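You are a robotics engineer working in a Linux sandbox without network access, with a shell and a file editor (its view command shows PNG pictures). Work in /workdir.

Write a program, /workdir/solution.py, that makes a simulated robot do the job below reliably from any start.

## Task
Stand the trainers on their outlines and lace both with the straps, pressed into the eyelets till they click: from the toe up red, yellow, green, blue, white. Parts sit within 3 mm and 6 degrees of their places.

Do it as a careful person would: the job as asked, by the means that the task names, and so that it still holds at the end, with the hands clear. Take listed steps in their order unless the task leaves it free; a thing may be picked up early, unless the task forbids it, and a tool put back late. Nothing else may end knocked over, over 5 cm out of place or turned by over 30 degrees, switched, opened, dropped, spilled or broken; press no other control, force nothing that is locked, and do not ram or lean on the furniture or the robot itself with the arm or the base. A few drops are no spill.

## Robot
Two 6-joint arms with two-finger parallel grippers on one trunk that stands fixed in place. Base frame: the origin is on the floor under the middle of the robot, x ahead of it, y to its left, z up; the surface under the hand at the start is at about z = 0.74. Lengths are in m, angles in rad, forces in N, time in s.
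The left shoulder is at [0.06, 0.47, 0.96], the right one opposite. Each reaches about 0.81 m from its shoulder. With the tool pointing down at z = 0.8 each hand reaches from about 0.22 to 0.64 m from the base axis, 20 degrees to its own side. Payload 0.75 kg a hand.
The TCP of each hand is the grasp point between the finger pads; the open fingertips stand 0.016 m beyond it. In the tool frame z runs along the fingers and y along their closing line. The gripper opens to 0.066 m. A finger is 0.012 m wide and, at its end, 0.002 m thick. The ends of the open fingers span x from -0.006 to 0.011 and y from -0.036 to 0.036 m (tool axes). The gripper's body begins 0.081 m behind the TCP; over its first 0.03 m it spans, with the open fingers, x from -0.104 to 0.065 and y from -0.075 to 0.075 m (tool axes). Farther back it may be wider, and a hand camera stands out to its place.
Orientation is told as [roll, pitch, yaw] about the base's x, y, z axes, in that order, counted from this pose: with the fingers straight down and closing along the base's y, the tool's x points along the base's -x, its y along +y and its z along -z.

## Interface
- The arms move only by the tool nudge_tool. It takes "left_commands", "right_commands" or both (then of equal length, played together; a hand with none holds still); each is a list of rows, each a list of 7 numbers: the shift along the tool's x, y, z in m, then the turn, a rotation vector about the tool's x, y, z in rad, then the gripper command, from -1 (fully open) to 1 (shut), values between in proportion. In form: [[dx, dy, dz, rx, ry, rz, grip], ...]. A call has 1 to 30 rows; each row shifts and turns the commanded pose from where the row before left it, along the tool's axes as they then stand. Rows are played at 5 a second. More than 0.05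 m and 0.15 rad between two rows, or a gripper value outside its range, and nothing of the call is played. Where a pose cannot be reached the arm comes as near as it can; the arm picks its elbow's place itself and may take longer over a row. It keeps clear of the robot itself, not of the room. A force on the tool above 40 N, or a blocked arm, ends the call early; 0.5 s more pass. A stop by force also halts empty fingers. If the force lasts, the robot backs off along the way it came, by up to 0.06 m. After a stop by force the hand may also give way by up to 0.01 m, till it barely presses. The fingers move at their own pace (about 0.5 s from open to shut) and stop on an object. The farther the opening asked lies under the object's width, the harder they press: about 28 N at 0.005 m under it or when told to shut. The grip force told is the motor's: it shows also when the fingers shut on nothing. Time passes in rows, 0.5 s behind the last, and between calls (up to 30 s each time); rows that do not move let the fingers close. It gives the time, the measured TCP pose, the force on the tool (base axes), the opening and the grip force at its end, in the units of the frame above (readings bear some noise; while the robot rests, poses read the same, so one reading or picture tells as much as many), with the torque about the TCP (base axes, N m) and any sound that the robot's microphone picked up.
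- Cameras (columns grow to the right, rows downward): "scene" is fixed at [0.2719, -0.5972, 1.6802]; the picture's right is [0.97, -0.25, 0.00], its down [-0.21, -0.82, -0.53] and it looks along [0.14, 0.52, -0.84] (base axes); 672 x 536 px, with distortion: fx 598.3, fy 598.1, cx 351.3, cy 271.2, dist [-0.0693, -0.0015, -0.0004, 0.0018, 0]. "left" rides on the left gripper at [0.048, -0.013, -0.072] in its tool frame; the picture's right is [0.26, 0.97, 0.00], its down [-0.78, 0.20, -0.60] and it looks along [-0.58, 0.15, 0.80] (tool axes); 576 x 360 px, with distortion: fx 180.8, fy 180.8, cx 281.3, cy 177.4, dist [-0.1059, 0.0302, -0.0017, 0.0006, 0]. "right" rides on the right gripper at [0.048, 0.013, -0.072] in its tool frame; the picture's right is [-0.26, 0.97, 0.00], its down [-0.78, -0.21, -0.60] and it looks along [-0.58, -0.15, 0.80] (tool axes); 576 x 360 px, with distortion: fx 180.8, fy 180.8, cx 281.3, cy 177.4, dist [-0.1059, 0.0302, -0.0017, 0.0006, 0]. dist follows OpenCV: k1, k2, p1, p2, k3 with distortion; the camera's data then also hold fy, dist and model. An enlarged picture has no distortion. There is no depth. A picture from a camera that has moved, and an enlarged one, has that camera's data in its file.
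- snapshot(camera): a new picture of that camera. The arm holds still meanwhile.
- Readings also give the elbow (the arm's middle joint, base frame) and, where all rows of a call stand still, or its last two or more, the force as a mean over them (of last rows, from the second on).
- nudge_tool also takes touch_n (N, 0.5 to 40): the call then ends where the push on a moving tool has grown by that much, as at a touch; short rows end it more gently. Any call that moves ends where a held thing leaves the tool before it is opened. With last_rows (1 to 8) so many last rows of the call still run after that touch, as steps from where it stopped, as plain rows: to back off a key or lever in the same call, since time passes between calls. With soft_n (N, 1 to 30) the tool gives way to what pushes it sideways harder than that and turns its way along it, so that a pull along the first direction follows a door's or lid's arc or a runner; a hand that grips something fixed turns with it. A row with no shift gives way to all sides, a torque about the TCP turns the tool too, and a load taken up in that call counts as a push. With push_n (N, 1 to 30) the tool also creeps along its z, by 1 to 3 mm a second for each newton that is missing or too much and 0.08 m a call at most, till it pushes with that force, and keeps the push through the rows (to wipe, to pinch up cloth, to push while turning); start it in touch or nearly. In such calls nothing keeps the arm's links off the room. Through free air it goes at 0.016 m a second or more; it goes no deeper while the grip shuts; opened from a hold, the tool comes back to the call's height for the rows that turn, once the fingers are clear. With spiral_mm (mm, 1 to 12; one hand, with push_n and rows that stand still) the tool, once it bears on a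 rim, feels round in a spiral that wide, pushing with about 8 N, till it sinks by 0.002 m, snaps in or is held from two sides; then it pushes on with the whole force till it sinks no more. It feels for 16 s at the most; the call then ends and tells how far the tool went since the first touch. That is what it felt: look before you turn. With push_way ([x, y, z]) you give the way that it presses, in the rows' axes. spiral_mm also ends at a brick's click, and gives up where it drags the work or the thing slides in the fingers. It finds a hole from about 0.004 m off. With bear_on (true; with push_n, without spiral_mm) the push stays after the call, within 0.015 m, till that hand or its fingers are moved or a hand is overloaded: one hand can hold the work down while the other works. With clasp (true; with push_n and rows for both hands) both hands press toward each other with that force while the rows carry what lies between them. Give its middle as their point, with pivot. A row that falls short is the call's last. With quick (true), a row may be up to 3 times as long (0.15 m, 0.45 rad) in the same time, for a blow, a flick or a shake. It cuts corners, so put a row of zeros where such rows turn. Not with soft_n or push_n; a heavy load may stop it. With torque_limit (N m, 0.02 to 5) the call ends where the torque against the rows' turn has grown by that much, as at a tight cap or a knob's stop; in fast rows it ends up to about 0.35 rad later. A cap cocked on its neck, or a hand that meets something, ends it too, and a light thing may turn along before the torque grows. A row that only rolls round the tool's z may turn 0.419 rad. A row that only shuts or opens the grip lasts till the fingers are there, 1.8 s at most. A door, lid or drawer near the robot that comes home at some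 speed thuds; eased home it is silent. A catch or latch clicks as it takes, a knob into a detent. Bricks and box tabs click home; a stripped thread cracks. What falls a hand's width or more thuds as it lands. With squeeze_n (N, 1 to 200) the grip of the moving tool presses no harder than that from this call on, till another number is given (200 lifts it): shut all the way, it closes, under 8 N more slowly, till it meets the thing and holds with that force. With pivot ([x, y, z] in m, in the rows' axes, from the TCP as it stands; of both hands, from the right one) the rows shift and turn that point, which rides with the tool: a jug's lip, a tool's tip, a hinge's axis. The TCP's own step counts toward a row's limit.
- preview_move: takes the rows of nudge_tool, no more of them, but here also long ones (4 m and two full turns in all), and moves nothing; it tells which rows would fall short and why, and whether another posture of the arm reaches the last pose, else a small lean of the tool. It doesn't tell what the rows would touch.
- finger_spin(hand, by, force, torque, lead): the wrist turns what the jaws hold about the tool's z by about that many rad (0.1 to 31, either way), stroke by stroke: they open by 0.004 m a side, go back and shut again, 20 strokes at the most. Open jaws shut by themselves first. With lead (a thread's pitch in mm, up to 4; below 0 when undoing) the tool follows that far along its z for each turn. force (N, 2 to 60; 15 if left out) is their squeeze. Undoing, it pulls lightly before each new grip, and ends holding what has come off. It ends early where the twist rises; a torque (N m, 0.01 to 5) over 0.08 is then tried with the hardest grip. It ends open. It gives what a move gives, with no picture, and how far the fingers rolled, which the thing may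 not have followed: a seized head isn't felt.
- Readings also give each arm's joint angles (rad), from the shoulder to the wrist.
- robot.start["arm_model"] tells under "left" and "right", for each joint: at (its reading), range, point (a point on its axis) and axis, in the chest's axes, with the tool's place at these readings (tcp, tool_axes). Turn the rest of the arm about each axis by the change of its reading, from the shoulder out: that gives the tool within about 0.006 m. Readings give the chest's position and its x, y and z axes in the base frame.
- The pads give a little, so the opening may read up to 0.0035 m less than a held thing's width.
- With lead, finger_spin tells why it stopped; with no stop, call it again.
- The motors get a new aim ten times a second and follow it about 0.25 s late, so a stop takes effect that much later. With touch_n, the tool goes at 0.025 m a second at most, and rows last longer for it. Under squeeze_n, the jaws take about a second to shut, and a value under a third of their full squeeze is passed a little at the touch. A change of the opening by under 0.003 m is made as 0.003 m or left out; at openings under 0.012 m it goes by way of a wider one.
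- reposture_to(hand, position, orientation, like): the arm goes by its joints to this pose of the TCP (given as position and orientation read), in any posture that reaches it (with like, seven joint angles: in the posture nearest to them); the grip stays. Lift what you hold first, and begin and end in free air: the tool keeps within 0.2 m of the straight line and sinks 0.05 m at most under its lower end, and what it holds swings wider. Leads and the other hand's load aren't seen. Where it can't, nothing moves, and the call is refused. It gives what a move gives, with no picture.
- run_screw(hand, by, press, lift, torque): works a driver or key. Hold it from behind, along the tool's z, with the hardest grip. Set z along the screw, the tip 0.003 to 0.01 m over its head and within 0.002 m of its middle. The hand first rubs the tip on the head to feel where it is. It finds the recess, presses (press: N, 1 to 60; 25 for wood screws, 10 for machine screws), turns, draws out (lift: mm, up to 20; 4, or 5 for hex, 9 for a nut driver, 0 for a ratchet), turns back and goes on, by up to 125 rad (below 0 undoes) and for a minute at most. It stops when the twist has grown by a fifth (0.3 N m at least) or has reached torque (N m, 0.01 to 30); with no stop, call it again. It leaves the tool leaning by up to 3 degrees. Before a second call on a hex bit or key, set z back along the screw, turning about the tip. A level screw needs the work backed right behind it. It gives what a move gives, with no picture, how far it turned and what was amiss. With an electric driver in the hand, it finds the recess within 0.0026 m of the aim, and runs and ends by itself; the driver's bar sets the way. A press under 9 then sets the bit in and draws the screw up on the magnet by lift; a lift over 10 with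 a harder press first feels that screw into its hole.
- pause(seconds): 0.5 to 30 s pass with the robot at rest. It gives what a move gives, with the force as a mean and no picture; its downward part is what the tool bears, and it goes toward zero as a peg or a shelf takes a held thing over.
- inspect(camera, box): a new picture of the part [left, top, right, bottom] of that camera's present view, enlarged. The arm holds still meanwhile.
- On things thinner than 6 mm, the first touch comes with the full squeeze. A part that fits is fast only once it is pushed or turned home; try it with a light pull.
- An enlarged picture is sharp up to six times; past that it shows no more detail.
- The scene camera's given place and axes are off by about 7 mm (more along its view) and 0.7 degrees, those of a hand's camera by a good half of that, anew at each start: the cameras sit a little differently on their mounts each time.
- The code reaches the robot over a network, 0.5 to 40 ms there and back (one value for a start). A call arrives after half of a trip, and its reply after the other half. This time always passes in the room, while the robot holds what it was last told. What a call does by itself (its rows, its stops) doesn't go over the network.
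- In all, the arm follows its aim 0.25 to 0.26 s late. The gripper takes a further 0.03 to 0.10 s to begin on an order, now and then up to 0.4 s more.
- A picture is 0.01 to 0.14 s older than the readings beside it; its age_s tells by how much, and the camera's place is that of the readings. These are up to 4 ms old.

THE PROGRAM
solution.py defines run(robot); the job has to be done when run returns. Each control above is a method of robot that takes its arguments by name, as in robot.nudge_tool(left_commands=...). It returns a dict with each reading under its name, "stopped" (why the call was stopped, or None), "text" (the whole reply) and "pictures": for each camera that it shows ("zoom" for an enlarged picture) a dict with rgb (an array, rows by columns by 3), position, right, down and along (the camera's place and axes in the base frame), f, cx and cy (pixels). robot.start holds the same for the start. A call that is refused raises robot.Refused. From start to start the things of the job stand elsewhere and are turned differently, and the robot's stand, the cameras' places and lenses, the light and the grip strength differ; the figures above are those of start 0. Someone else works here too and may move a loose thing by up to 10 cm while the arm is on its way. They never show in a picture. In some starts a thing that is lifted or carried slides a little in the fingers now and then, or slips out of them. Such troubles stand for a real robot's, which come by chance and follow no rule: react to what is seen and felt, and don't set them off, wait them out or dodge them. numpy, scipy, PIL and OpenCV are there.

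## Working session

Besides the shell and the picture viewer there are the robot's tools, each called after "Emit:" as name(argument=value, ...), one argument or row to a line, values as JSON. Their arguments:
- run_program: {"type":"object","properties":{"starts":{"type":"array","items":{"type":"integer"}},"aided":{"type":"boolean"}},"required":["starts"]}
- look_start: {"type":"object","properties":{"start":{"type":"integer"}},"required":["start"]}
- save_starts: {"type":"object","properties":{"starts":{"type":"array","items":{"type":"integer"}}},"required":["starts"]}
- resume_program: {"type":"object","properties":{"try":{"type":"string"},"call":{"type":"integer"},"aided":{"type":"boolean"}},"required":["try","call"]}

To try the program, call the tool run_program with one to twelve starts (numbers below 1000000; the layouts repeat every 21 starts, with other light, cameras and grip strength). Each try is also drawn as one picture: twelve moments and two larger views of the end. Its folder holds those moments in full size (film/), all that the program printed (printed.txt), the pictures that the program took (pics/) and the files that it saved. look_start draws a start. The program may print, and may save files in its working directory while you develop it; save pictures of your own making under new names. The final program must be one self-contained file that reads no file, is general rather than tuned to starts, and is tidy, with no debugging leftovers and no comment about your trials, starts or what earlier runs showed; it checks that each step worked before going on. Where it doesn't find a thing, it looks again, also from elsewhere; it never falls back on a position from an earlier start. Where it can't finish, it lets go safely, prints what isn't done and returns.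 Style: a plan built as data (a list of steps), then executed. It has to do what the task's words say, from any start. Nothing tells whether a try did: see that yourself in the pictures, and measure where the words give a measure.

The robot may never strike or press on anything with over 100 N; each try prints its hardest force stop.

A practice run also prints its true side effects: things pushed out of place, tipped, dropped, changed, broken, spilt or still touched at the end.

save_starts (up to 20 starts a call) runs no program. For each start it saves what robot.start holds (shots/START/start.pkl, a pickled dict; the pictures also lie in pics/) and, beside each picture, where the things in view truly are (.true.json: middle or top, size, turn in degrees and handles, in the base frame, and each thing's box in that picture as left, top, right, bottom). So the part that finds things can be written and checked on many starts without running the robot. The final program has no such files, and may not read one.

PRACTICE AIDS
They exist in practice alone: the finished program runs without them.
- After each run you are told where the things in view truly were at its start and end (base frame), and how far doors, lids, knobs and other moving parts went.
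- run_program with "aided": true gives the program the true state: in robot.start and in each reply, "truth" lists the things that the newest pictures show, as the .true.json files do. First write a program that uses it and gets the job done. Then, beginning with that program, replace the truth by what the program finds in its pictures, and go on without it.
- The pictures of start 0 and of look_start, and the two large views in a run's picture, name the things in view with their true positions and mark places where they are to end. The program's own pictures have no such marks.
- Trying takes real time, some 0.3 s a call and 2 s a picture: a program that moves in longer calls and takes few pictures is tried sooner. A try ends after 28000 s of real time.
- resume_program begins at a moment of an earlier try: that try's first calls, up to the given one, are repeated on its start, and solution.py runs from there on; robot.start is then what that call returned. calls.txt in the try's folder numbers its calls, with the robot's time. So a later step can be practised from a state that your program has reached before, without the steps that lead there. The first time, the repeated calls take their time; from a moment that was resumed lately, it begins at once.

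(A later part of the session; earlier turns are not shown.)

View /workdir/tmp/sv0.png

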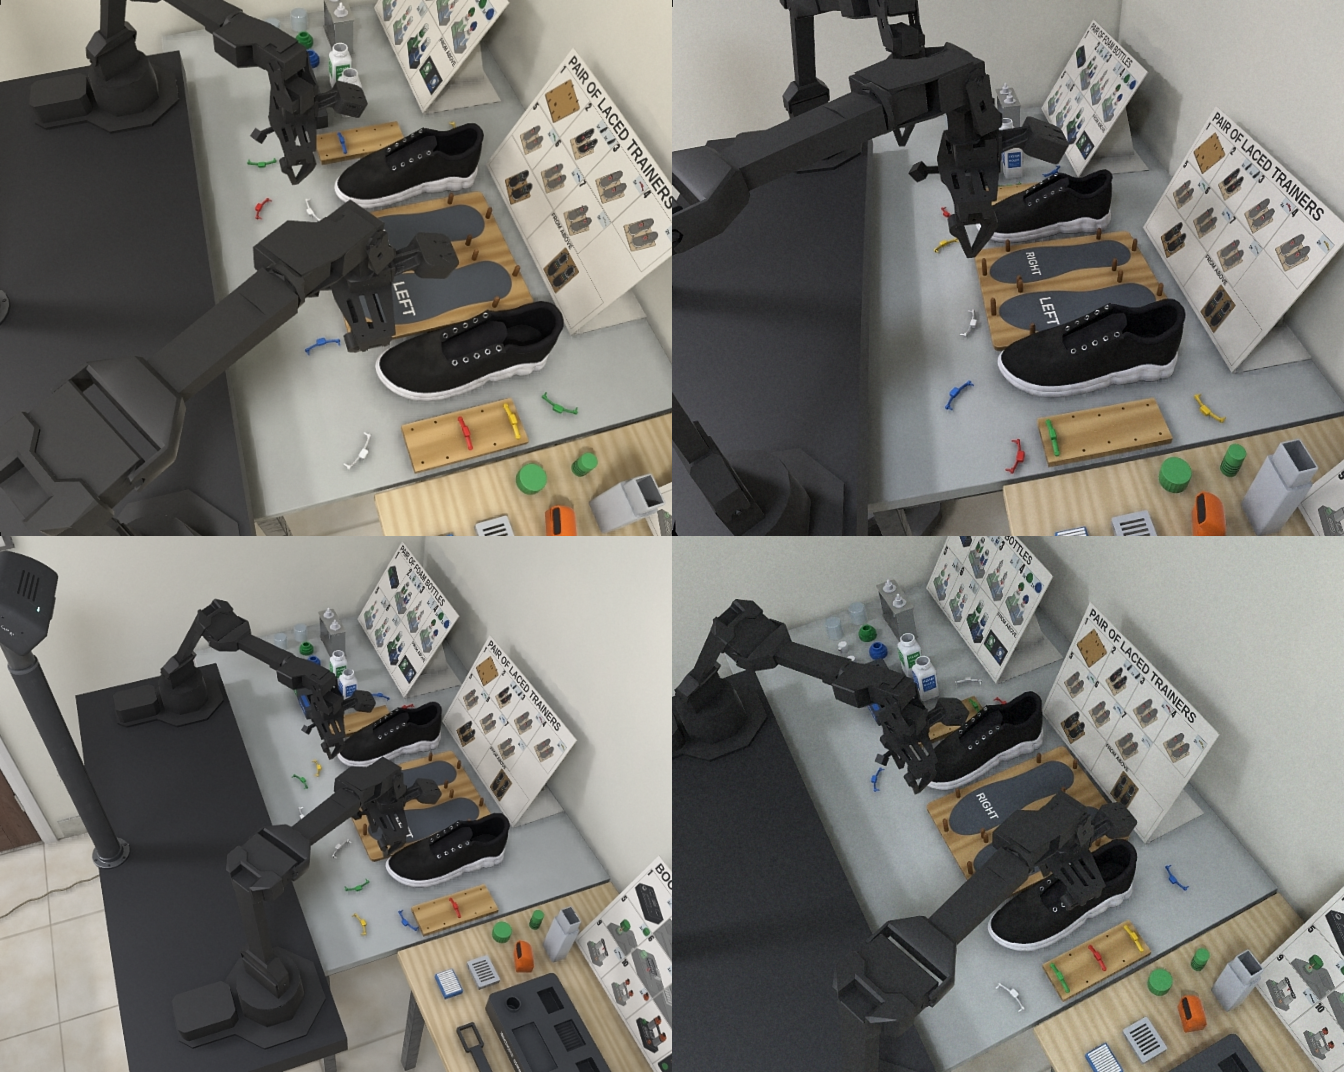

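View /workdir/tmp/sv1.png

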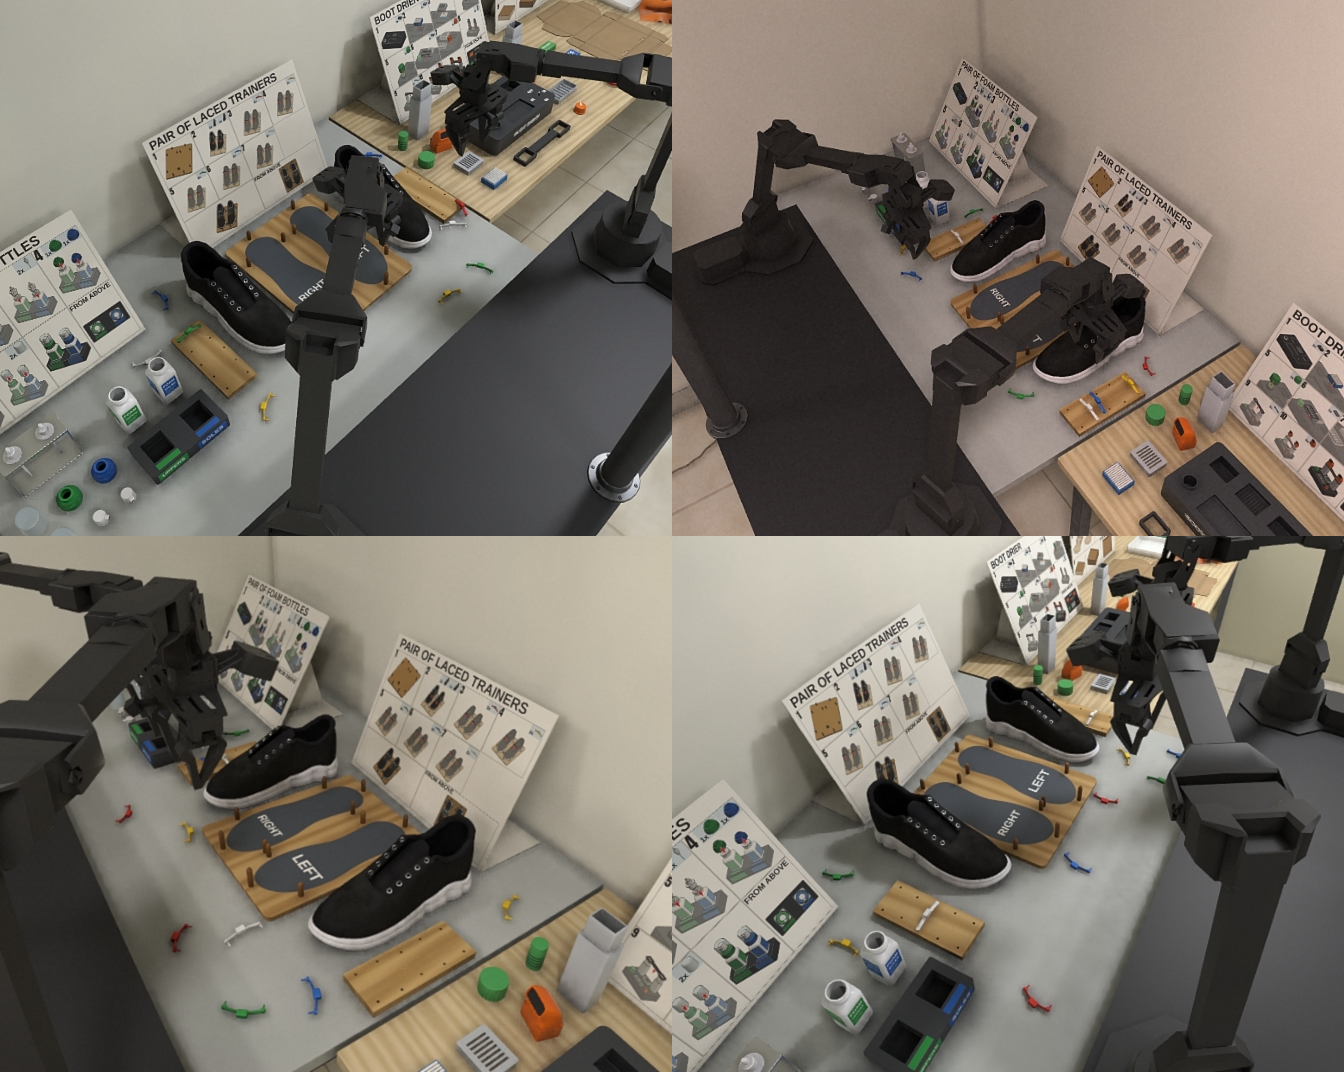

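View /workdir/tmp/sv3.png

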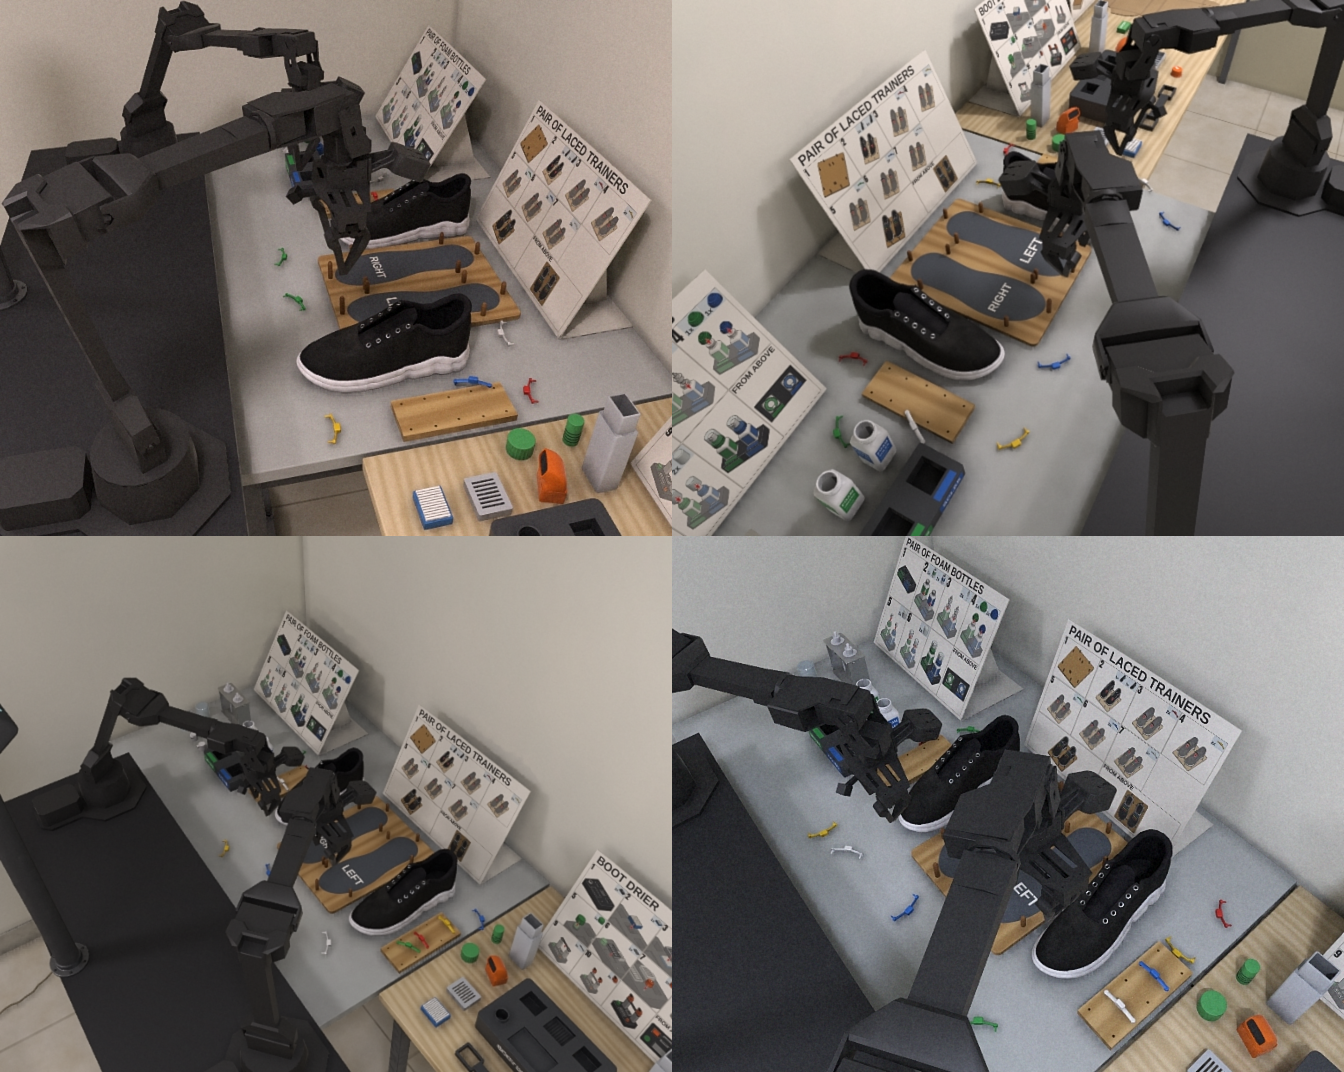

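```bash
cd /workdir; cat > solution.py <<'E'
import numpy as np, cv2, pickle
def run(robot):
    print(robot.start.get('truth'))
    boxes={'card':[490,50,672,330],'card1':[530,50,672,190],'card2':[495,130,640,300],'shoe':[370,285,570,410],'eye':[430,300,520,375],'rack':[400,390,590,480],'w':[330,420,390,480],'b':[295,320,355,370],'g':[530,380,590,430],'r':[440,405,500,460]}
    for k,b in boxes.items():
        r=robot.inspect(camera='scene',box=b)
        p=r['pictures']['zoom']
        print(k,{a:(b if a!='rgb' else b.shape) for a,b in p.items()})
        cv2.imwrite(f'z_{k}.png',p['rgb'][...,::-1])
    print(r['text'])
    print(dir(robot))
E
```

```text
(no output)
```

Emit:
run_program(
  starts=[0],
  aided=true,
)

```text
start 0: the program ran to its end; ended at 1 s after 10 calls; force stops 0; side effects: none; picture: runs/003_start0/film.png
truly, at the start (base frame, m): washed left trainer middle [0.566, -0.241, 0.801], turned 89.0 degrees; washed right trainer middle [0.59, 0.174, 0.801], turned 87.0 degrees; red lace strap middle [0.525, -0.363, 0.757], turned -90.0 degrees; yellow lace strap middle [0.605, -0.363, 0.757], turned -90.0 degrees; green lace strap middle [0.697, -0.355, 0.744], turned -44.0 degrees; blue lace strap middle [0.339, -0.15, 0.744], turned -175.0 degrees; white lace strap middle [0.356, -0.347, 0.744], turned 43.0 degrees; red lace strap middle [0.286, 0.176, 0.744], turned -124.0 degrees; green lace strap middle [0.307, 0.299, 0.744], turned -9.0 degrees; blue lace strap middle [0.485, 0.303, 0.757], turned -90.0 degrees; white lace strap middle [0.386, 0.144, 0.744], turned -74.0 degrees; tongue of the washed left trainer middle [0.568, -0.243, 0.828], turned to -0.0 degrees (shut 0.0, open 50.0); tongue of the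 washed right trainer middle [0.592, 0.175, 0.828], turned to -0.0 degrees (shut 0.0, open 50.0); pleated air filter middle [0.435, -0.53, 0.75], turned -90.0 degrees; cartridge cap middle [0.6, -0.457, 0.753], turned -90.0 degrees; filter grille middle [0.518, -0.53, 0.747], turned -90.0 degrees
truly, at the end (base frame, m): washed left trainer middle [0.566, -0.241, 0.801], turned 89.0 degrees; washed right trainer middle [0.59, 0.174, 0.801], turned 87.0 degrees; red lace strap middle [0.525, -0.363, 0.757], turned -90.0 degrees; yellow lace strap middle [0.605, -0.363, 0.757], turned -90.0 degrees; green lace strap middle [0.697, -0.355, 0.744], turned -44.0 degrees; blue lace strap middle [0.339, -0.15, 0.744], turned -175.0 degrees; white lace strap middle [0.356, -0.347, 0.744], turned 43.0 degrees; red lace strap middle [0.286, 0.176, 0.744], turned -124.0 degrees; green lace strap middle [0.307, 0.299, 0.744], turned -9.0 degrees; blue lace strap middle [0.485, 0.303, 0.757], turned -90.0 degrees; white lace strap middle [0.386, 0.144, 0.744], turned -74.0 degrees; tongue of the washed left trainer middle [0.568, -0.243, 0.828], turned to -0.0 degrees (shut 0.0, open 50.0); tongue of the washed right trainer middle [0.592, 0.175, 0.828], turned to -0.0 degrees (shut 0.0, open 50.0); pleated air filter middle [0.435, -0.53, 0.75], turned -90.0 degrees; cartridge cap middle [0.6, -0.457, 0.753], turned -90.0 degrees; filter grille middle [0.518, -0.53, 0.747], turned -90.0 degrees
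truly, parts that move: tongue of the washed left trainer turns from 0 (shut) to 50 (open) degrees: -0 at the start, -0 to -0 on the way, -0 at the end; tongue of the washed right trainer turns from 0 (shut) to 50 (open) degrees: -0 at the start, -0 to -0 on the way, -0 at the end
0.8175, -0.5347]), 'along': array([ 0.1353,  0.5173, -0.845 ]), 'f': 1856.6, 'cx': -343.8, 'cy': 446.4, 'age_s': 0.103, 'rgb': (538, 672, 3)}
shoe {'position': array([ 0.2719, -0.5972,  1.6802]), 'right': array([ 0.9674, -0.2531,  0.    ]), 'down': array([-0.2139, -0.8175, -0.5347]), 'along': array([ 0.1353,  0.5173, -0.845 ]), 'f': 1985.4, 'cx': -62.0, 'cy': 12.4, 'age_s': 0.093, 'rgb': (538, 672, 3)}
eye {'position': array([ 0.2719, -0.5972,  1.6802]), 'right': array([ 0.9674, -0.2531,  0.    ]), 'down': array([-0.2139, -0.8175, -0.5347]), 'along': array([ 0.1353,  0.5173, -0.845 ]), 'f': 4248.4, 'cx': -546.4, 'cy': -204.8, 'age_s': 0.093, 'rgb': (538, 672, 3)}
rack {'position': array([ 0.2719, -0.5972,  1.6802]), 'right': array([ 0.9674, -0.2531,  0.    ]), 'down': array([-0.2139, -0.8175, -0.5347]), 'along': array([ 0.1353,  0.5173, -0.845 ]), 'f': 2069.6, 'cx': -168.9, 'cy': -306.0, 'age_s': 0.093, 'rgb': (538, 672, 3)}
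w {'position': array([ 0.2719, -0.5972,  1.6802]), 'right': array([ 0.9674, -0.2531,  0.    ]), 'down': array([-0.2139, -0.8175, -0.5347]), 'along': array([ 0.1353,  0.5173, -0.845 ]), 'f': 5251.3, 'cx': 260.1, 'cy': -1313.0, 'age_s': 0.107, 'rgb': (538, 672, 3)}
b {'position': array([ 0.2719, -0.5972,  1.6802]), 'right': array([ 0.9674, -0.2531,  0.    ]), 'down': array([-0.2139, -0.8175, -0.5347]), 'along': array([ 0.1353,  0.5173, -0.845 ]), 'f': 6394.9, 'cx': 618.3, 'cy': -521.8, 'age_s': 0.083, 'rgb': (538, 672, 3)}
g {'position': array([ 0.2719, -0.5972,  1.6802]), 'right': array([ 0.9674, -0.2531,  0.    ]), 'down': array([-0.2139, -0.8175, -0.5347]), 'along': array([ 0.1353,  0.5173, -0.845 ]), 'f': 6221.4, 'cx': -1858.7, 'cy': -1140.9, 'age_s': 0.097, 'rgb': (538, 672, 3)}
r {'position': array([ 0.2719, -0.5972,  1.6802]), 'right': array([ 0.9674, -0.2531,  0.    ]), 'down': array([-0.2139, -0.8175, -0.5347]), 'along': array([ 0.1353,  0.5173, -0.845 ]), 'f': 5699.8, 'cx': -803.5, 'cy': -1281.5, 'age_s': 0.087, 'rgb': (538, 672, 3)}
9.53 times; it has an f, cx and cy of its own
['Refused', '__class__', '__delattr__', '__dict__', '__dir__', '__doc__', '__eq__', '__firstlineno__', '__format__', '__ge__', '__getattr__', '__getattribute__', '__getstate__', '__gt__', '__hash__', '__init__', '__init_subclass__', '__le__', '__lt__', '__module__', '__ne__', '__new__', '__reduce__', '__reduce_ex__', '__repr__', '__setattr__', '__sizeof__', '__static_attributes__', '__str__', '__subclasshook__', '__weakref__', '_answer', '_n', 'start']
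```

```bash
cd /workdir; ls -R runs/003_start0; head -c 3000 runs/003_start0/printed.txt; cat runs/003_start0/calls.txt; cat > tmp/mont.py <<'E'
import sys,cv2,numpy as np
def mont(files,out,cols=2,scale=1.0):
    ims=[cv2.imread(f) if isinstance(f,str) else f for f in files]
    ims=[cv2.resize(i,None,fx=scale,fy=scale,interpolation=cv2.INTER_AREA if scale<1 else cv2.INTER_CUBIC) for i in ims]
    h=max(i.shape[0] for i in ims);w=max(i.shape[1] for i in ims)
    rows=(len(ims)+cols-1)//cols
    M=np.zeros((rows*h,cols*w,3),np.uint8)
    for k,i in enumerate(ims):
        M[k//cols*h:k//cols*h+i.shape[0],k%cols*w:k%cols*w+i.shape[1]]=i
    cv2.imwrite(out,M)
if __name__=='__main__':
    mont(sys.argv[4:],sys.argv[1],int(sys.argv[2]),float(sys.argv[3]))
E
cd runs/003_start0; F=$(dirname $(find . -name z_card.png)); echo $F; python3 ../../tmp/mont.py ../../tmp/a.png 2 1 $F/z_card1.png $F/z_card2.png $F/z_shoe.png $F/z_eye.png;  python3 ../../tmp/mont.py ../../tmp/b.png 2 1 $F/z_rack.png $F/z_w.png $F/z_b.png $F/z_r.png
```

```text
runs/003_start0:
calls.txt
film
film.png
pics
printed.txt
solution.py
z_b.png
z_card.png
z_card1.png
z_card2.png
z_eye.png
z_g.png
z_r.png
z_rack.png
z_shoe.png
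z_w.png

runs/003_start0/film:
00_0s.png
01_0s.png
02_0s.png
03_0s.png
04_0s.png
05_0s.png
06_1s.png
07_1s.png
08_1s.png
09_1s.png
10_1s.png
11_1s.png

runs/003_start0/pics:
000_left.json
000_left.png
000_right.json
000_right.png
000_scene.json
000_scene.png
001_zoom.json
001_zoom.png
002_zoom.json
002_zoom.png
003_zoom.json
003_zoom.png
004_zoom.json
004_zoom.png
005_zoom.json
005_zoom.png
006_zoom.json
006_zoom.png
007_zoom.json
007_zoom.png
008_zoom.json
008_zoom.png
009_zoom.json
009_zoom.png
010_zoom.json
010_zoom.png
[{'name': 'washed left trainer', 'centre': [0.566, -0.241, 0.801], 'size': [0.112, 0.305, 0.122], 'yaw': 89.0, 'tilt': 0, 'foot_top_z': [0.74, 0.862]}, {'name': 'washed right trainer', 'centre': [0.59, 0.174, 0.801], 'size': [0.112, 0.305, 0.122], 'yaw': 87.0, 'tilt': 0, 'foot_top_z': [0.74, 0.862]}, {'name': 'red lace strap', 'centre': [0.525, -0.363, 0.757], 'size': [0.056, 0.009, 0.024], 'yaw': -90.0, 'tilt': 0, 'foot_top_z': [0.745, 0.769]}, {'name': 'yellow lace strap', 'centre': [0.605, -0.363, 0.757], 'size': [0.061, 0.009, 0.024], 'yaw': -90.0, 'tilt': 0, 'foot_top_z': [0.745, 0.769]}, {'name': 'green lace strap', 'centre': [0.697, -0.355, 0.744], 'size': [0.063, 0.009, 0.024], 'yaw': -44.0, 'tilt': 90, 'foot_top_z': [0.74, 0.749]}, {'name': 'blue lace strap', 'centre': [0.339, -0.15, 0.744], 'size': [0.064, 0.009, 0.024], 'yaw': -175.0, 'tilt': 90, 'foot_top_z': [0.74, 0.749]}, {'name': 'white lace strap', 'centre': [0.356, -0.347, 0.744], 'size': [0.067, 0.009, 0.024], 'yaw': 43.0, 'tilt': 90, 'foot_top_z': [0.74, 0.749]}, {'name': 'red lace strap', 'centre': [0.286, 0.176, 0.744], 'size': [0.056, 0.009, 0.024], 'yaw': -124.0, 'tilt': 90, 'foot_top_z': [0.74, 0.749]}, {'name': 'green lace strap', 'centre': [0.307, 0.299, 0.744], 'size': [0.063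, 0.009, 0.024], 'yaw': -9.0, 'tilt': 90, 'foot_top_z': [0.74, 0.749]}, {'name': 'blue lace strap', 'centre': [0.485, 0.303, 0.757], 'size': [0.064, 0.009, 0.024], 'yaw': -90.0, 'tilt': 0, 'foot_top_z': [0.745, 0.769]}, {'name': 'white lace strap', 'centre': [0.386, 0.144, 0.744], 'size': [0.067, 0.009, 0.024], 'yaw': -74.0, 'tilt': 90, 'foot_top_z': [0.74, 0.749]}, {'name': 'tongue of the washed left trainer', 'centre': [0.568, -0.243, 0.828], 'handles': [[0.614, -0.244, 0.858]], 'moves': 'turns', 'axis': [-0.01, -1.0, 0.0], 'pivot': [0.517, -0.243, 0.804], 'now': -0.0, 'shut_open': [0.0, 50.0]}, {'name': 'tongue of the washed right trainer', 'centre': [0.592, 0.175, 0.828], 'handles': [[0.638, 0.173, 0.858]], 'moves': 'turns', 'axis': [-0.06, -1.0, 0.0], 'pivot': [0.542, 0.179, 0.804], 'now': -0.0, 'shut_open': [0.0, 50.0]}, {'name': 'pleated air filter', 'centre': [0.435, -0.53, 0.75], 'size': [0.056, 0.042, 0.02], 'yaw': -90.0, 'tilt': 0, 'foot_top_z': [0.74, 0.76]}, {'name': 'cartridge cap', 'centre': [0.6, -0.457, 0.753], 'size': [0.042, 0.042, 0.027], 'yaw': -90.0, 'tilt': 0, 'foot_top_z': [0.74, 0.767]}, {'name': 'filter grille', 'centre': [0.518, -0.53, 0.747], 'size': [0.065, 0.051, 0.015], 'yaw': -90.0, 'tilt': 0, 'foot_top_z': [0.74, 0.755]}]
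card {'position': array([ 0.2719, -0.5972,  1.6802]), 'right': array([ 0.9674, -0.2531,  0.    ]), 'down': array([-0.2139, -0.8175, -0.5347]), 'along': array([ 0.1353,  0.5173, -0.845 ]), 'f': 1117.0, 'cx': -15.2, 'cy': 425.3, 'age_s': 0.089, 'rgb': (538, 672, 3)}
card1 {'position': array([ 0.2719, -0.5972,  1.6802]), 'right': array([ 0.9674, -0.2531,  0.    ]), 'down': array([-0.2139, -0.8175, -0.5347]), 'along': array([ 0.1353,  0.5173, -0.845 ])1 0.1 s inspect
2 0.2 s inspect
3 0.2 s inspect
4 0.3 s inspect
5 0.4 s inspect
6 0.5 s inspect
7 0.6 s inspect
8 0.7 s inspect
9 0.8 s inspect
10 0.9 s inspect
.
```

View /workdir/tmp/a.png

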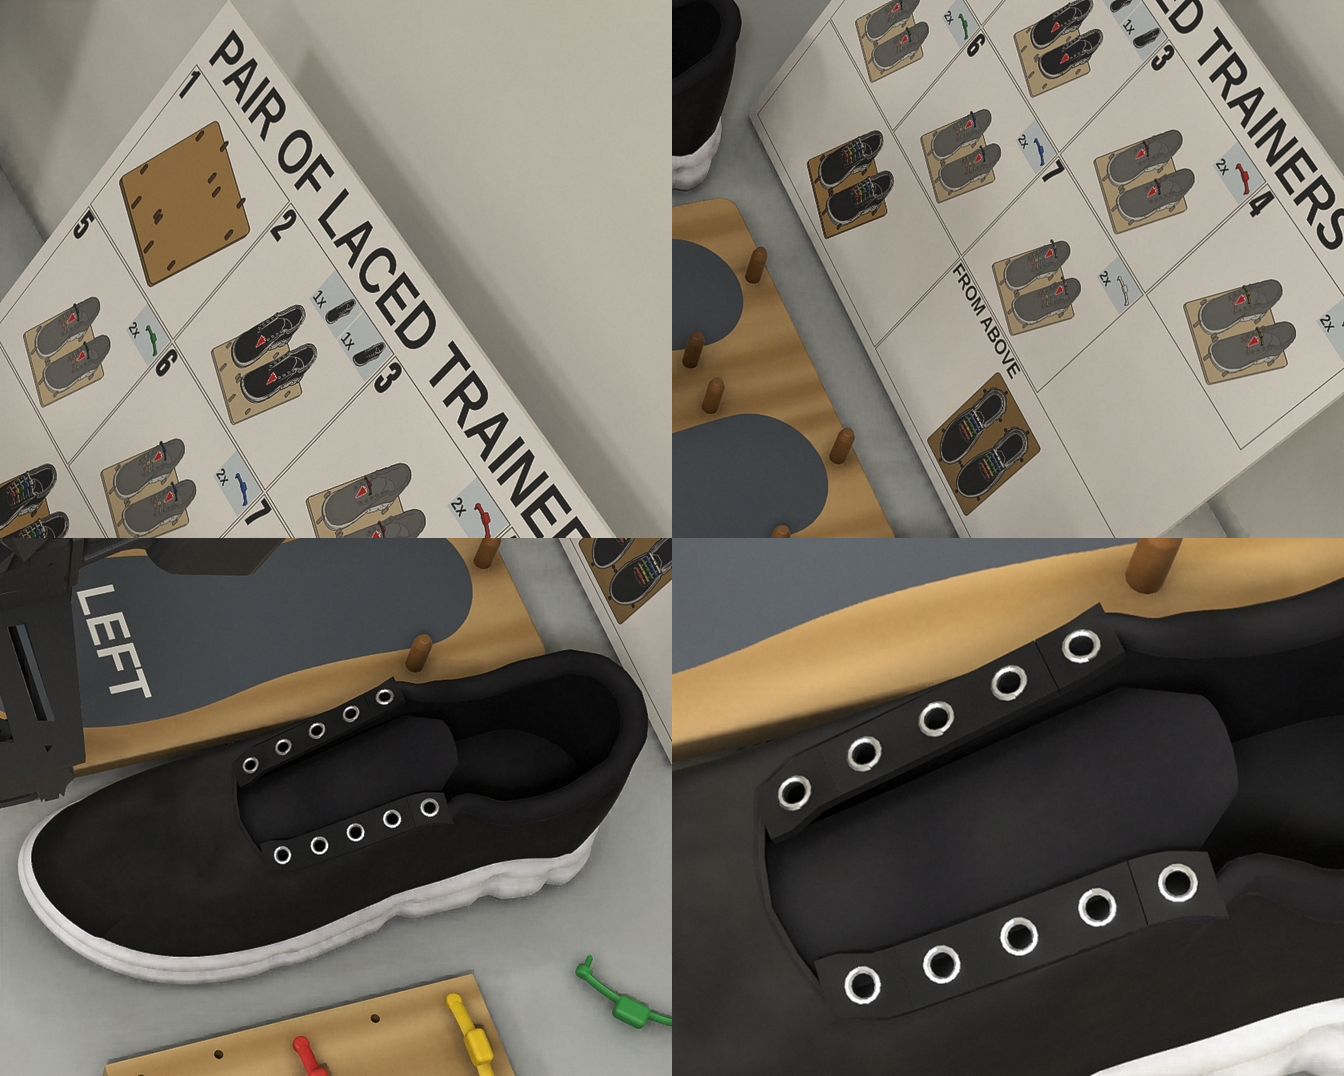

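View /workdir/tmp/b.png

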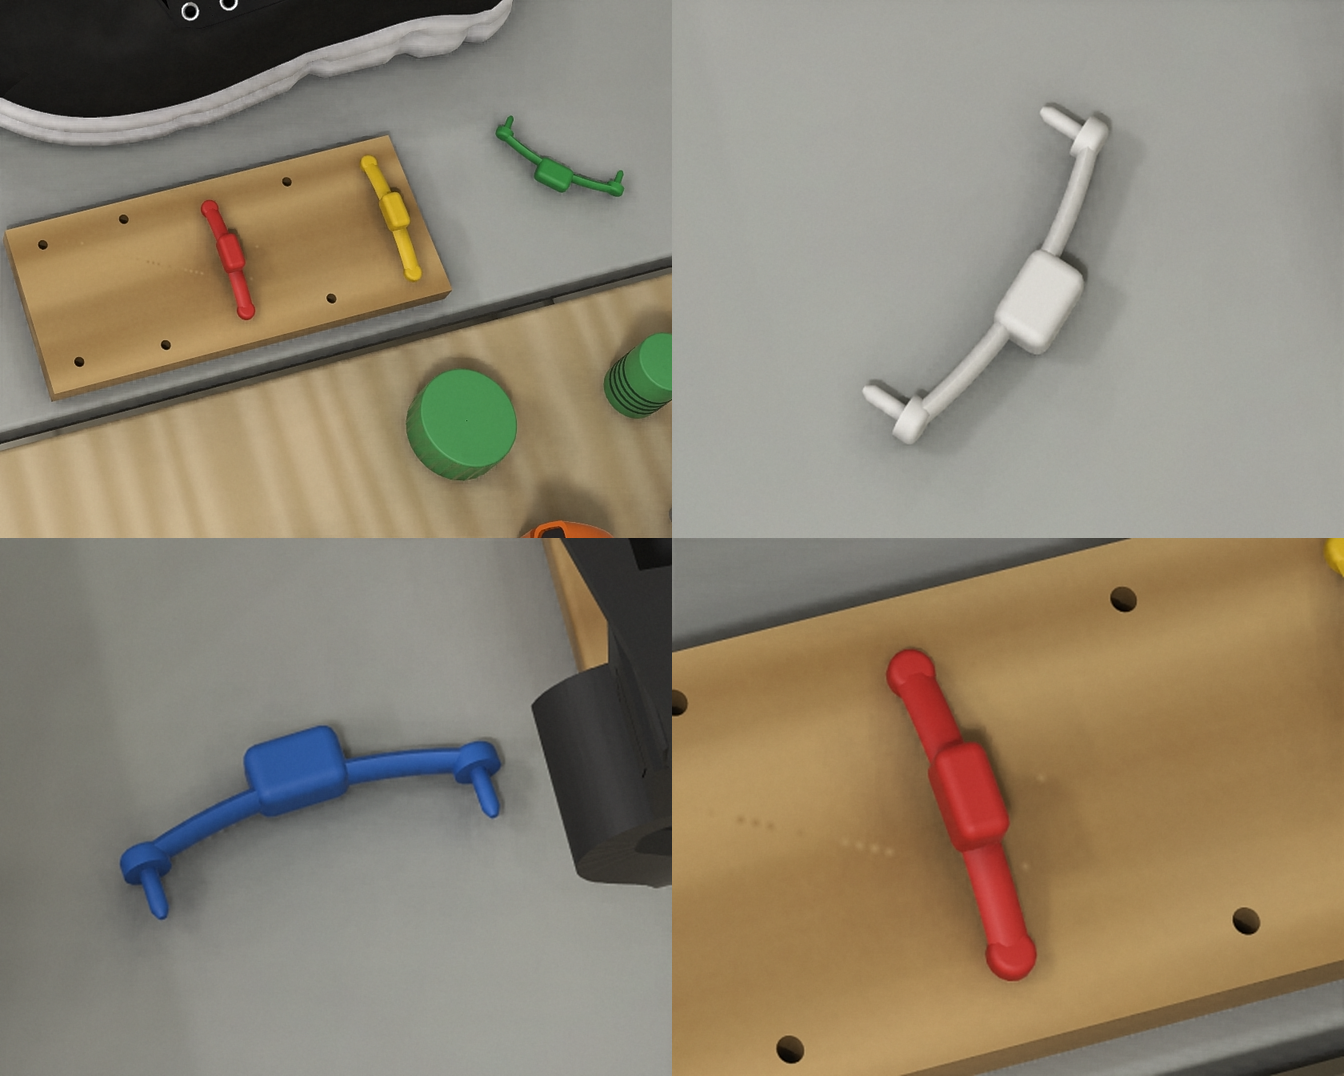

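View /workdir/runs/003_start0/film.png

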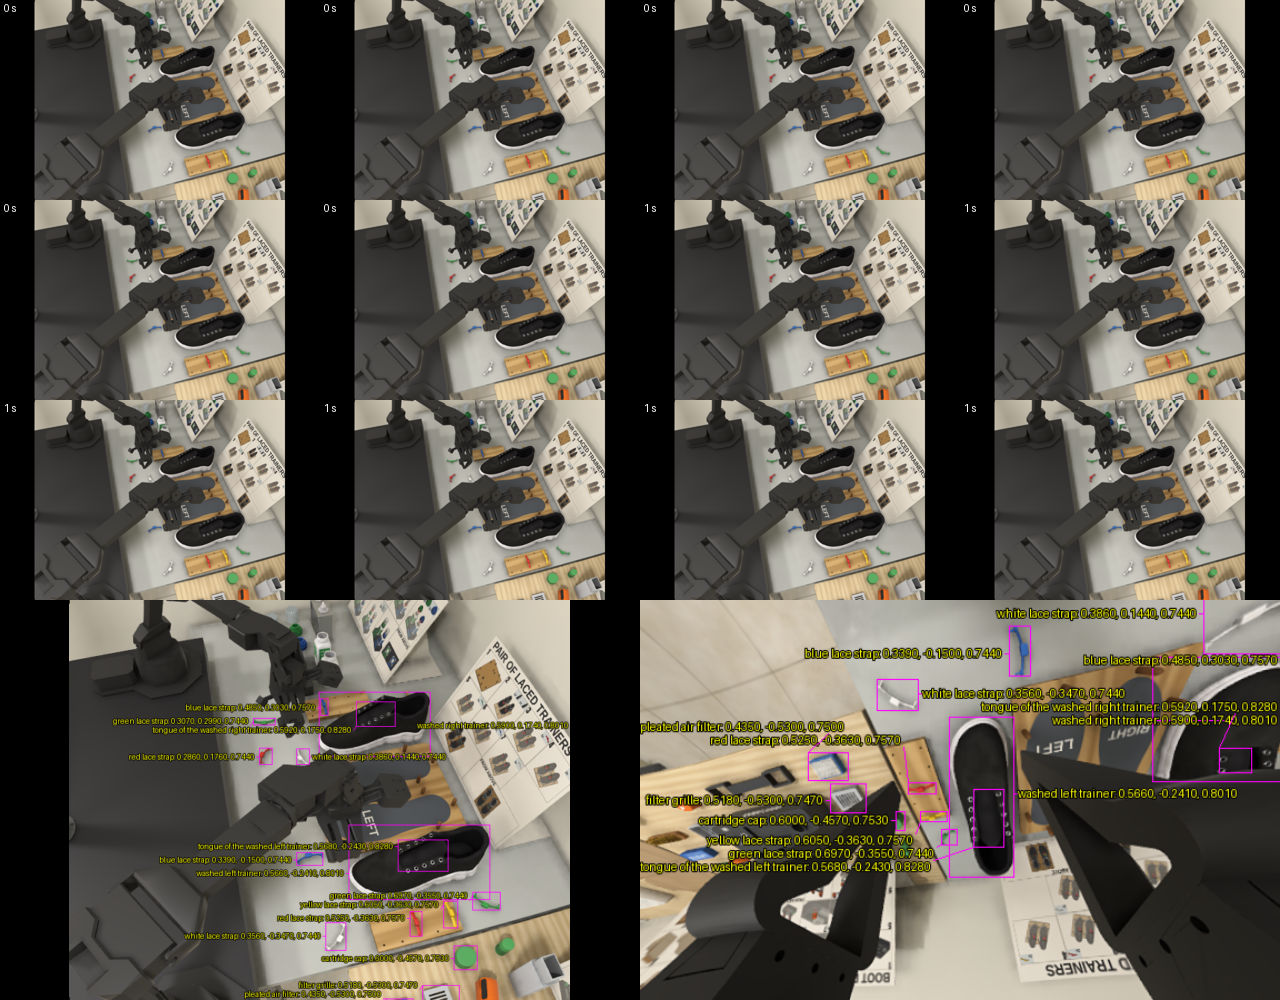

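```bash
cd /workdir; cat > solution.py <<'E'
import numpy as np, cv2, pickle, os, sys, time
def run(robot):
    print(os.getcwd(), os.path.exists('/workdir/tmp/mont.py'), os.cpu_count())
    def z(k,c,b):
        t=time.time()
        r=robot.inspect(camera=c,box=b)
        p=r['pictures']['zoom']
        cv2.imwrite(f'z_{k}.png',p['rgb'][...,::-1]); print(k,p['f'],p['cx'],p['cy'],p['rgb'].shape,time.time()-t)
        return r
    z('gl','scene',[230,40,390,200]); r=z('gr','scene',[290,210,470,370])
    print(r.keys()); print(r['text'])
    t=time.time()
    r=robot.nudge_tool(left_commands=[[0,0,0,0,0,0,0.6]]*3,right_commands=[[0,0,0,0,0,0.4,0.6]]*3)
    print(time.time()-t, r.keys(), r.get('pictures',{}).keys()); print(r['text'])
    z('gl2','scene',[230,40,390,200]); z('gr2','scene',[290,210,470,370])
    r=z('f1','left',[180,80,380,220])
    print(r['text'])
    r=robot.snapshot(camera='left'); print(r['text']); cv2.imwrite('z_l.png',r['pictures']['left']['rgb'][...,::-1])
    r=robot.preview_move(left_commands=[[-0.3,0,0,0,0,0,0.6]]); print(r)
    r=robot.pause(seconds=0.5); print(r['text'])
E
```

```text
(no output)
```

Emit:
run_program(
  starts=[0],
)

```text
start 0: the program ran to its end; ended at 3 s after 9 calls; force stops 0; side effects: none; picture: runs/004_start0/film.png
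truly, at the start (base frame, m): washed left trainer middle [0.566, -0.241, 0.801], turned 89.0 degrees; washed right trainer middle [0.59, 0.174, 0.801], turned 87.0 degrees; red lace strap middle [0.525, -0.363, 0.757], turned -90.0 degrees; yellow lace strap middle [0.605, -0.363, 0.757], turned -90.0 degrees; green lace strap middle [0.697, -0.355, 0.744], turned -44.0 degrees; blue lace strap middle [0.339, -0.15, 0.744], turned -175.0 degrees; white lace strap middle [0.356, -0.347, 0.744], turned 43.0 degrees; red lace strap middle [0.286, 0.176, 0.744], turned -124.0 degrees; green lace strap middle [0.307, 0.299, 0.744], turned -9.0 degrees; blue lace strap middle [0.485, 0.303, 0.757], turned -90.0 degrees; white lace strap middle [0.386, 0.144, 0.744], turned -74.0 degrees; tongue of the washed left trainer middle [0.568, -0.243, 0.828], turned to -0.0 degrees (shut 0.0, open 50.0); tongue of the washed right trainer middle [0.592, 0.175, 0.828], turned to -0.0 degrees (shut 0.0, open 50.0); pleated air filter middle [0.435, -0.53, 0.75], turned -90.0 degrees; cartridge cap middle [0.6, -0.457, 0.753], turned -90.0 degrees; filter grille middle [0.518, -0.53, 0.747], turned -90.0 degrees
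truly, at the end (base frame, m): washed left trainer middle [0.566, -0.241, 0.801], turned 89.0 degrees; washed right trainer middle [0.59, 0.174, 0.801], turned 87.0 degrees; red lace strap middle [0.525, -0.363, 0.757], turned -90.0 degrees; yellow lace strap middle [0.605, -0.363, 0.757], turned -90.0 degrees; green lace strap middle [0.697, -0.355, 0.744], turned -44.0 degrees; blue lace strap middle [0.339, -0.15, 0.744], turned -175.0 degrees; white lace strap middle [0.356, -0.347, 0.744], turned 43.0 degrees; red lace strap middle [0.286, 0.176, 0.744], turned -124.0 degrees; green lace strap middle [0.307, 0.299, 0.744], turned -9.0 degrees; blue lace strap middle [0.485, 0.303, 0.757], turned -90.0 degrees; white lace strap middle [0.386, 0.144, 0.744], turned -74.0 degrees; tongue of the washed left trainer middle [0.568, -0.243, 0.828], turned to -0.0 degrees (shut 0.0, open 50.0); tongue of the washed right trainer middle [0.592, 0.175, 0.828], turned to -0.0 degrees (shut 0.0, open 50.0); pleated air filter middle [0.435, -0.53, 0.75], turned -90.0 degrees; cartridge cap middle [0.6, -0.457, 0.753], turned -90.0 degrees; filter grille middle [0.518, -0.53, 0.747], turned -90.0 degrees
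truly, parts that move: tongue of the washed left trainer turns from 0 (shut) to 50 (open) degrees: -0 at the start, -0 to -0 on the way, -0 at the end; tongue of the washed right trainer turns from 0 (shut) to 50 (open) degrees: -0 at the start, -0 to -0 on the way, -0 at the end
 'right_contact_force', 'right_moment', 'right_gripper_width', 'right_finger_force', 'right_joint angles', 'right_elbow', "left joints allow a turn about the tool's z of", "right joints allow a turn about the tool's z of", 'chest position', 'chest axes', 'pictures']) dict_keys([])
t: 1.4
left_position: [0.3472, 0.0685, 0.9697]
left_orientation: [0.012, 0.007, 0.0]
left_contact_force: [-1.3, 1.0, -0.9]
left_moment: [0.04, -0.12, -0.02]
left_gripper_width: 0.0131
left_finger_force: 0.0
left_joint angles: [0.949, 0.506, 0.0, 1.145, -0.002, 1.506, 0.949]
left_elbow: [0.175, 0.309, 1.1941]
right_position: [0.3705, -0.2607, 1.0183]
right_orientation: [-0.012, -0.002, -1.182]
right_contact_force: [-0.4, -0.1, 0.5]
right_moment: [-0.22, 0.11, 0.03]
right_gripper_width: 0.0131
right_finger_force: 0.1
right_joint angles: [0.592, 0.065, 0.0, 1.63, 0.002, 1.457, 1.773]
right_elbow: [0.1262, -0.4259, 1.2549]
left joints allow a turn about the tool's z of: [4.014, -2.094]
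right joints allow a turn about the tool's z of: [1.222, -4.712]
chest position: [-0.0001, 0.0001, 0.96]
chest axes: [[1.0, 0.0, 0.0], [0.0, 1.0, 0.0], [0.0, 0.0, 1.0]]
gl2 1970.3 474.9 772.4 (538, 672, 3) 1.5338428020477295
gr2 2002.6 239.6 205.2 (538, 672, 3) 1.6648895740509033
f1 439.3 291.7 250.2 (358, 576, 3) 1.0909974575042725
2.43 times; it has an f, cx and cy of its own
taken
{'stopped': None, 'text': 'left hand would fall short: row 1 (row 1: the arm is stretched; short by 0.188 m and 0.0 rad; no clear posture reaches the last pose from here)', 'left hand would fall short': 'row 1 (row 1: the arm is stretched; short by 0.188 m and 0.0 rad; no clear posture reaches the last pose from here)', 'pictures': {}}
t: 2.8
left_position: [0.3472, 0.0685, 0.9697]
left_orientation: [0.012, 0.007, 0.0]
left_contact_force: [-1.6, 0.3, -0.2]
left_mean force: [-1.18, 1.42, -0.58]
left_moment: [0.0, -0.07, 0.04]
left_gripper_width: 0.0131
left_finger_force: 0.0
left_joint angles: [0.949, 0.506, 0.0, 1.145, -0.002, 1.506, 0.949]
left_elbow: [0.175, 0.309, 1.1941]
right_position: [0.3706, -0.2607, 1.0183]
right_orientation: [-0.01, -0.001, -1.187]
right_contact_force: [-1.0, 0.4, 0.7]
right_mean force: [-0.49, 0.57, 0.75]
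right_moment: [-0.18, 0.1, 0.03]
right_gripper_width: 0.0131
right_finger_force: 0.0
right_joint angles: [0.592, 0.065, 0.0, 1.63, 0.002, 1.456, 1.778]
right_elbow: [0.1262, -0.4259, 1.2549]
chest position: [-0.0001, 0.0001, 0.96]
chest axes: [[1.0, 0.0, 0.0], [0.0, 1.0, 0.0], [0.0, 0.0, 1.0]]
```

```bash
cd /workdir/runs/004_start0; head -c 1200 printed.txt; python3 ../../tmp/mont.py ../../tmp/a.png 3 0.75 z_gl.png z_gr.png z_f1.png z_gl2.png z_gr2.png z_l.png
```

```text
/workdir/runs/004_start0 True 2
gl 1970.3 474.9 772.4 (538, 672, 3) 1.9191172122955322
gr 2002.6 239.6 205.2 (538, 672, 3) 1.5799827575683594
dict_keys(['stopped', 'text', '3.35 times; it has an f, cx and cy of its own', 'pictures'])
3.35 times; it has an f, cx and cy of its own
2.9673564434051514 dict_keys(['stopped', 'text', 't', 'left_position', 'left_orientation', 'left_contact_force', 'left_moment', 'left_gripper_width', 'left_finger_force', 'left_joint angles', 'left_elbow', 'right_position', 'right_orientation', 'right_contact_force', 'right_moment', 'right_gripper_width', 'right_finger_force', 'right_joint angles', 'right_elbow', "left joints allow a turn about the tool's z of", "right joints allow a turn about the tool's z of", 'chest position', 'chest axes', 'pictures']) dict_keys([])
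t: 1.4
left_position: [0.3472, 0.0685, 0.9697]
left_orientation: [0.012, 0.007, 0.0]
left_contact_force: [-1.3, 1.0, -0.9]
left_moment: [0.04, -0.12, -0.02]
left_gripper_width: 0.0131
left_finger_force: 0.0
left_joint angles: [0.949, 0.506, 0.0, 1.145, -0.002, 1.506, 0.949]
left_elbow: [0.175, 0.309, 1.1941]
right_position: [0.3705, -0.2607, 1.0183]
right_orientation: [-0.012, -0.002, -1.182
```

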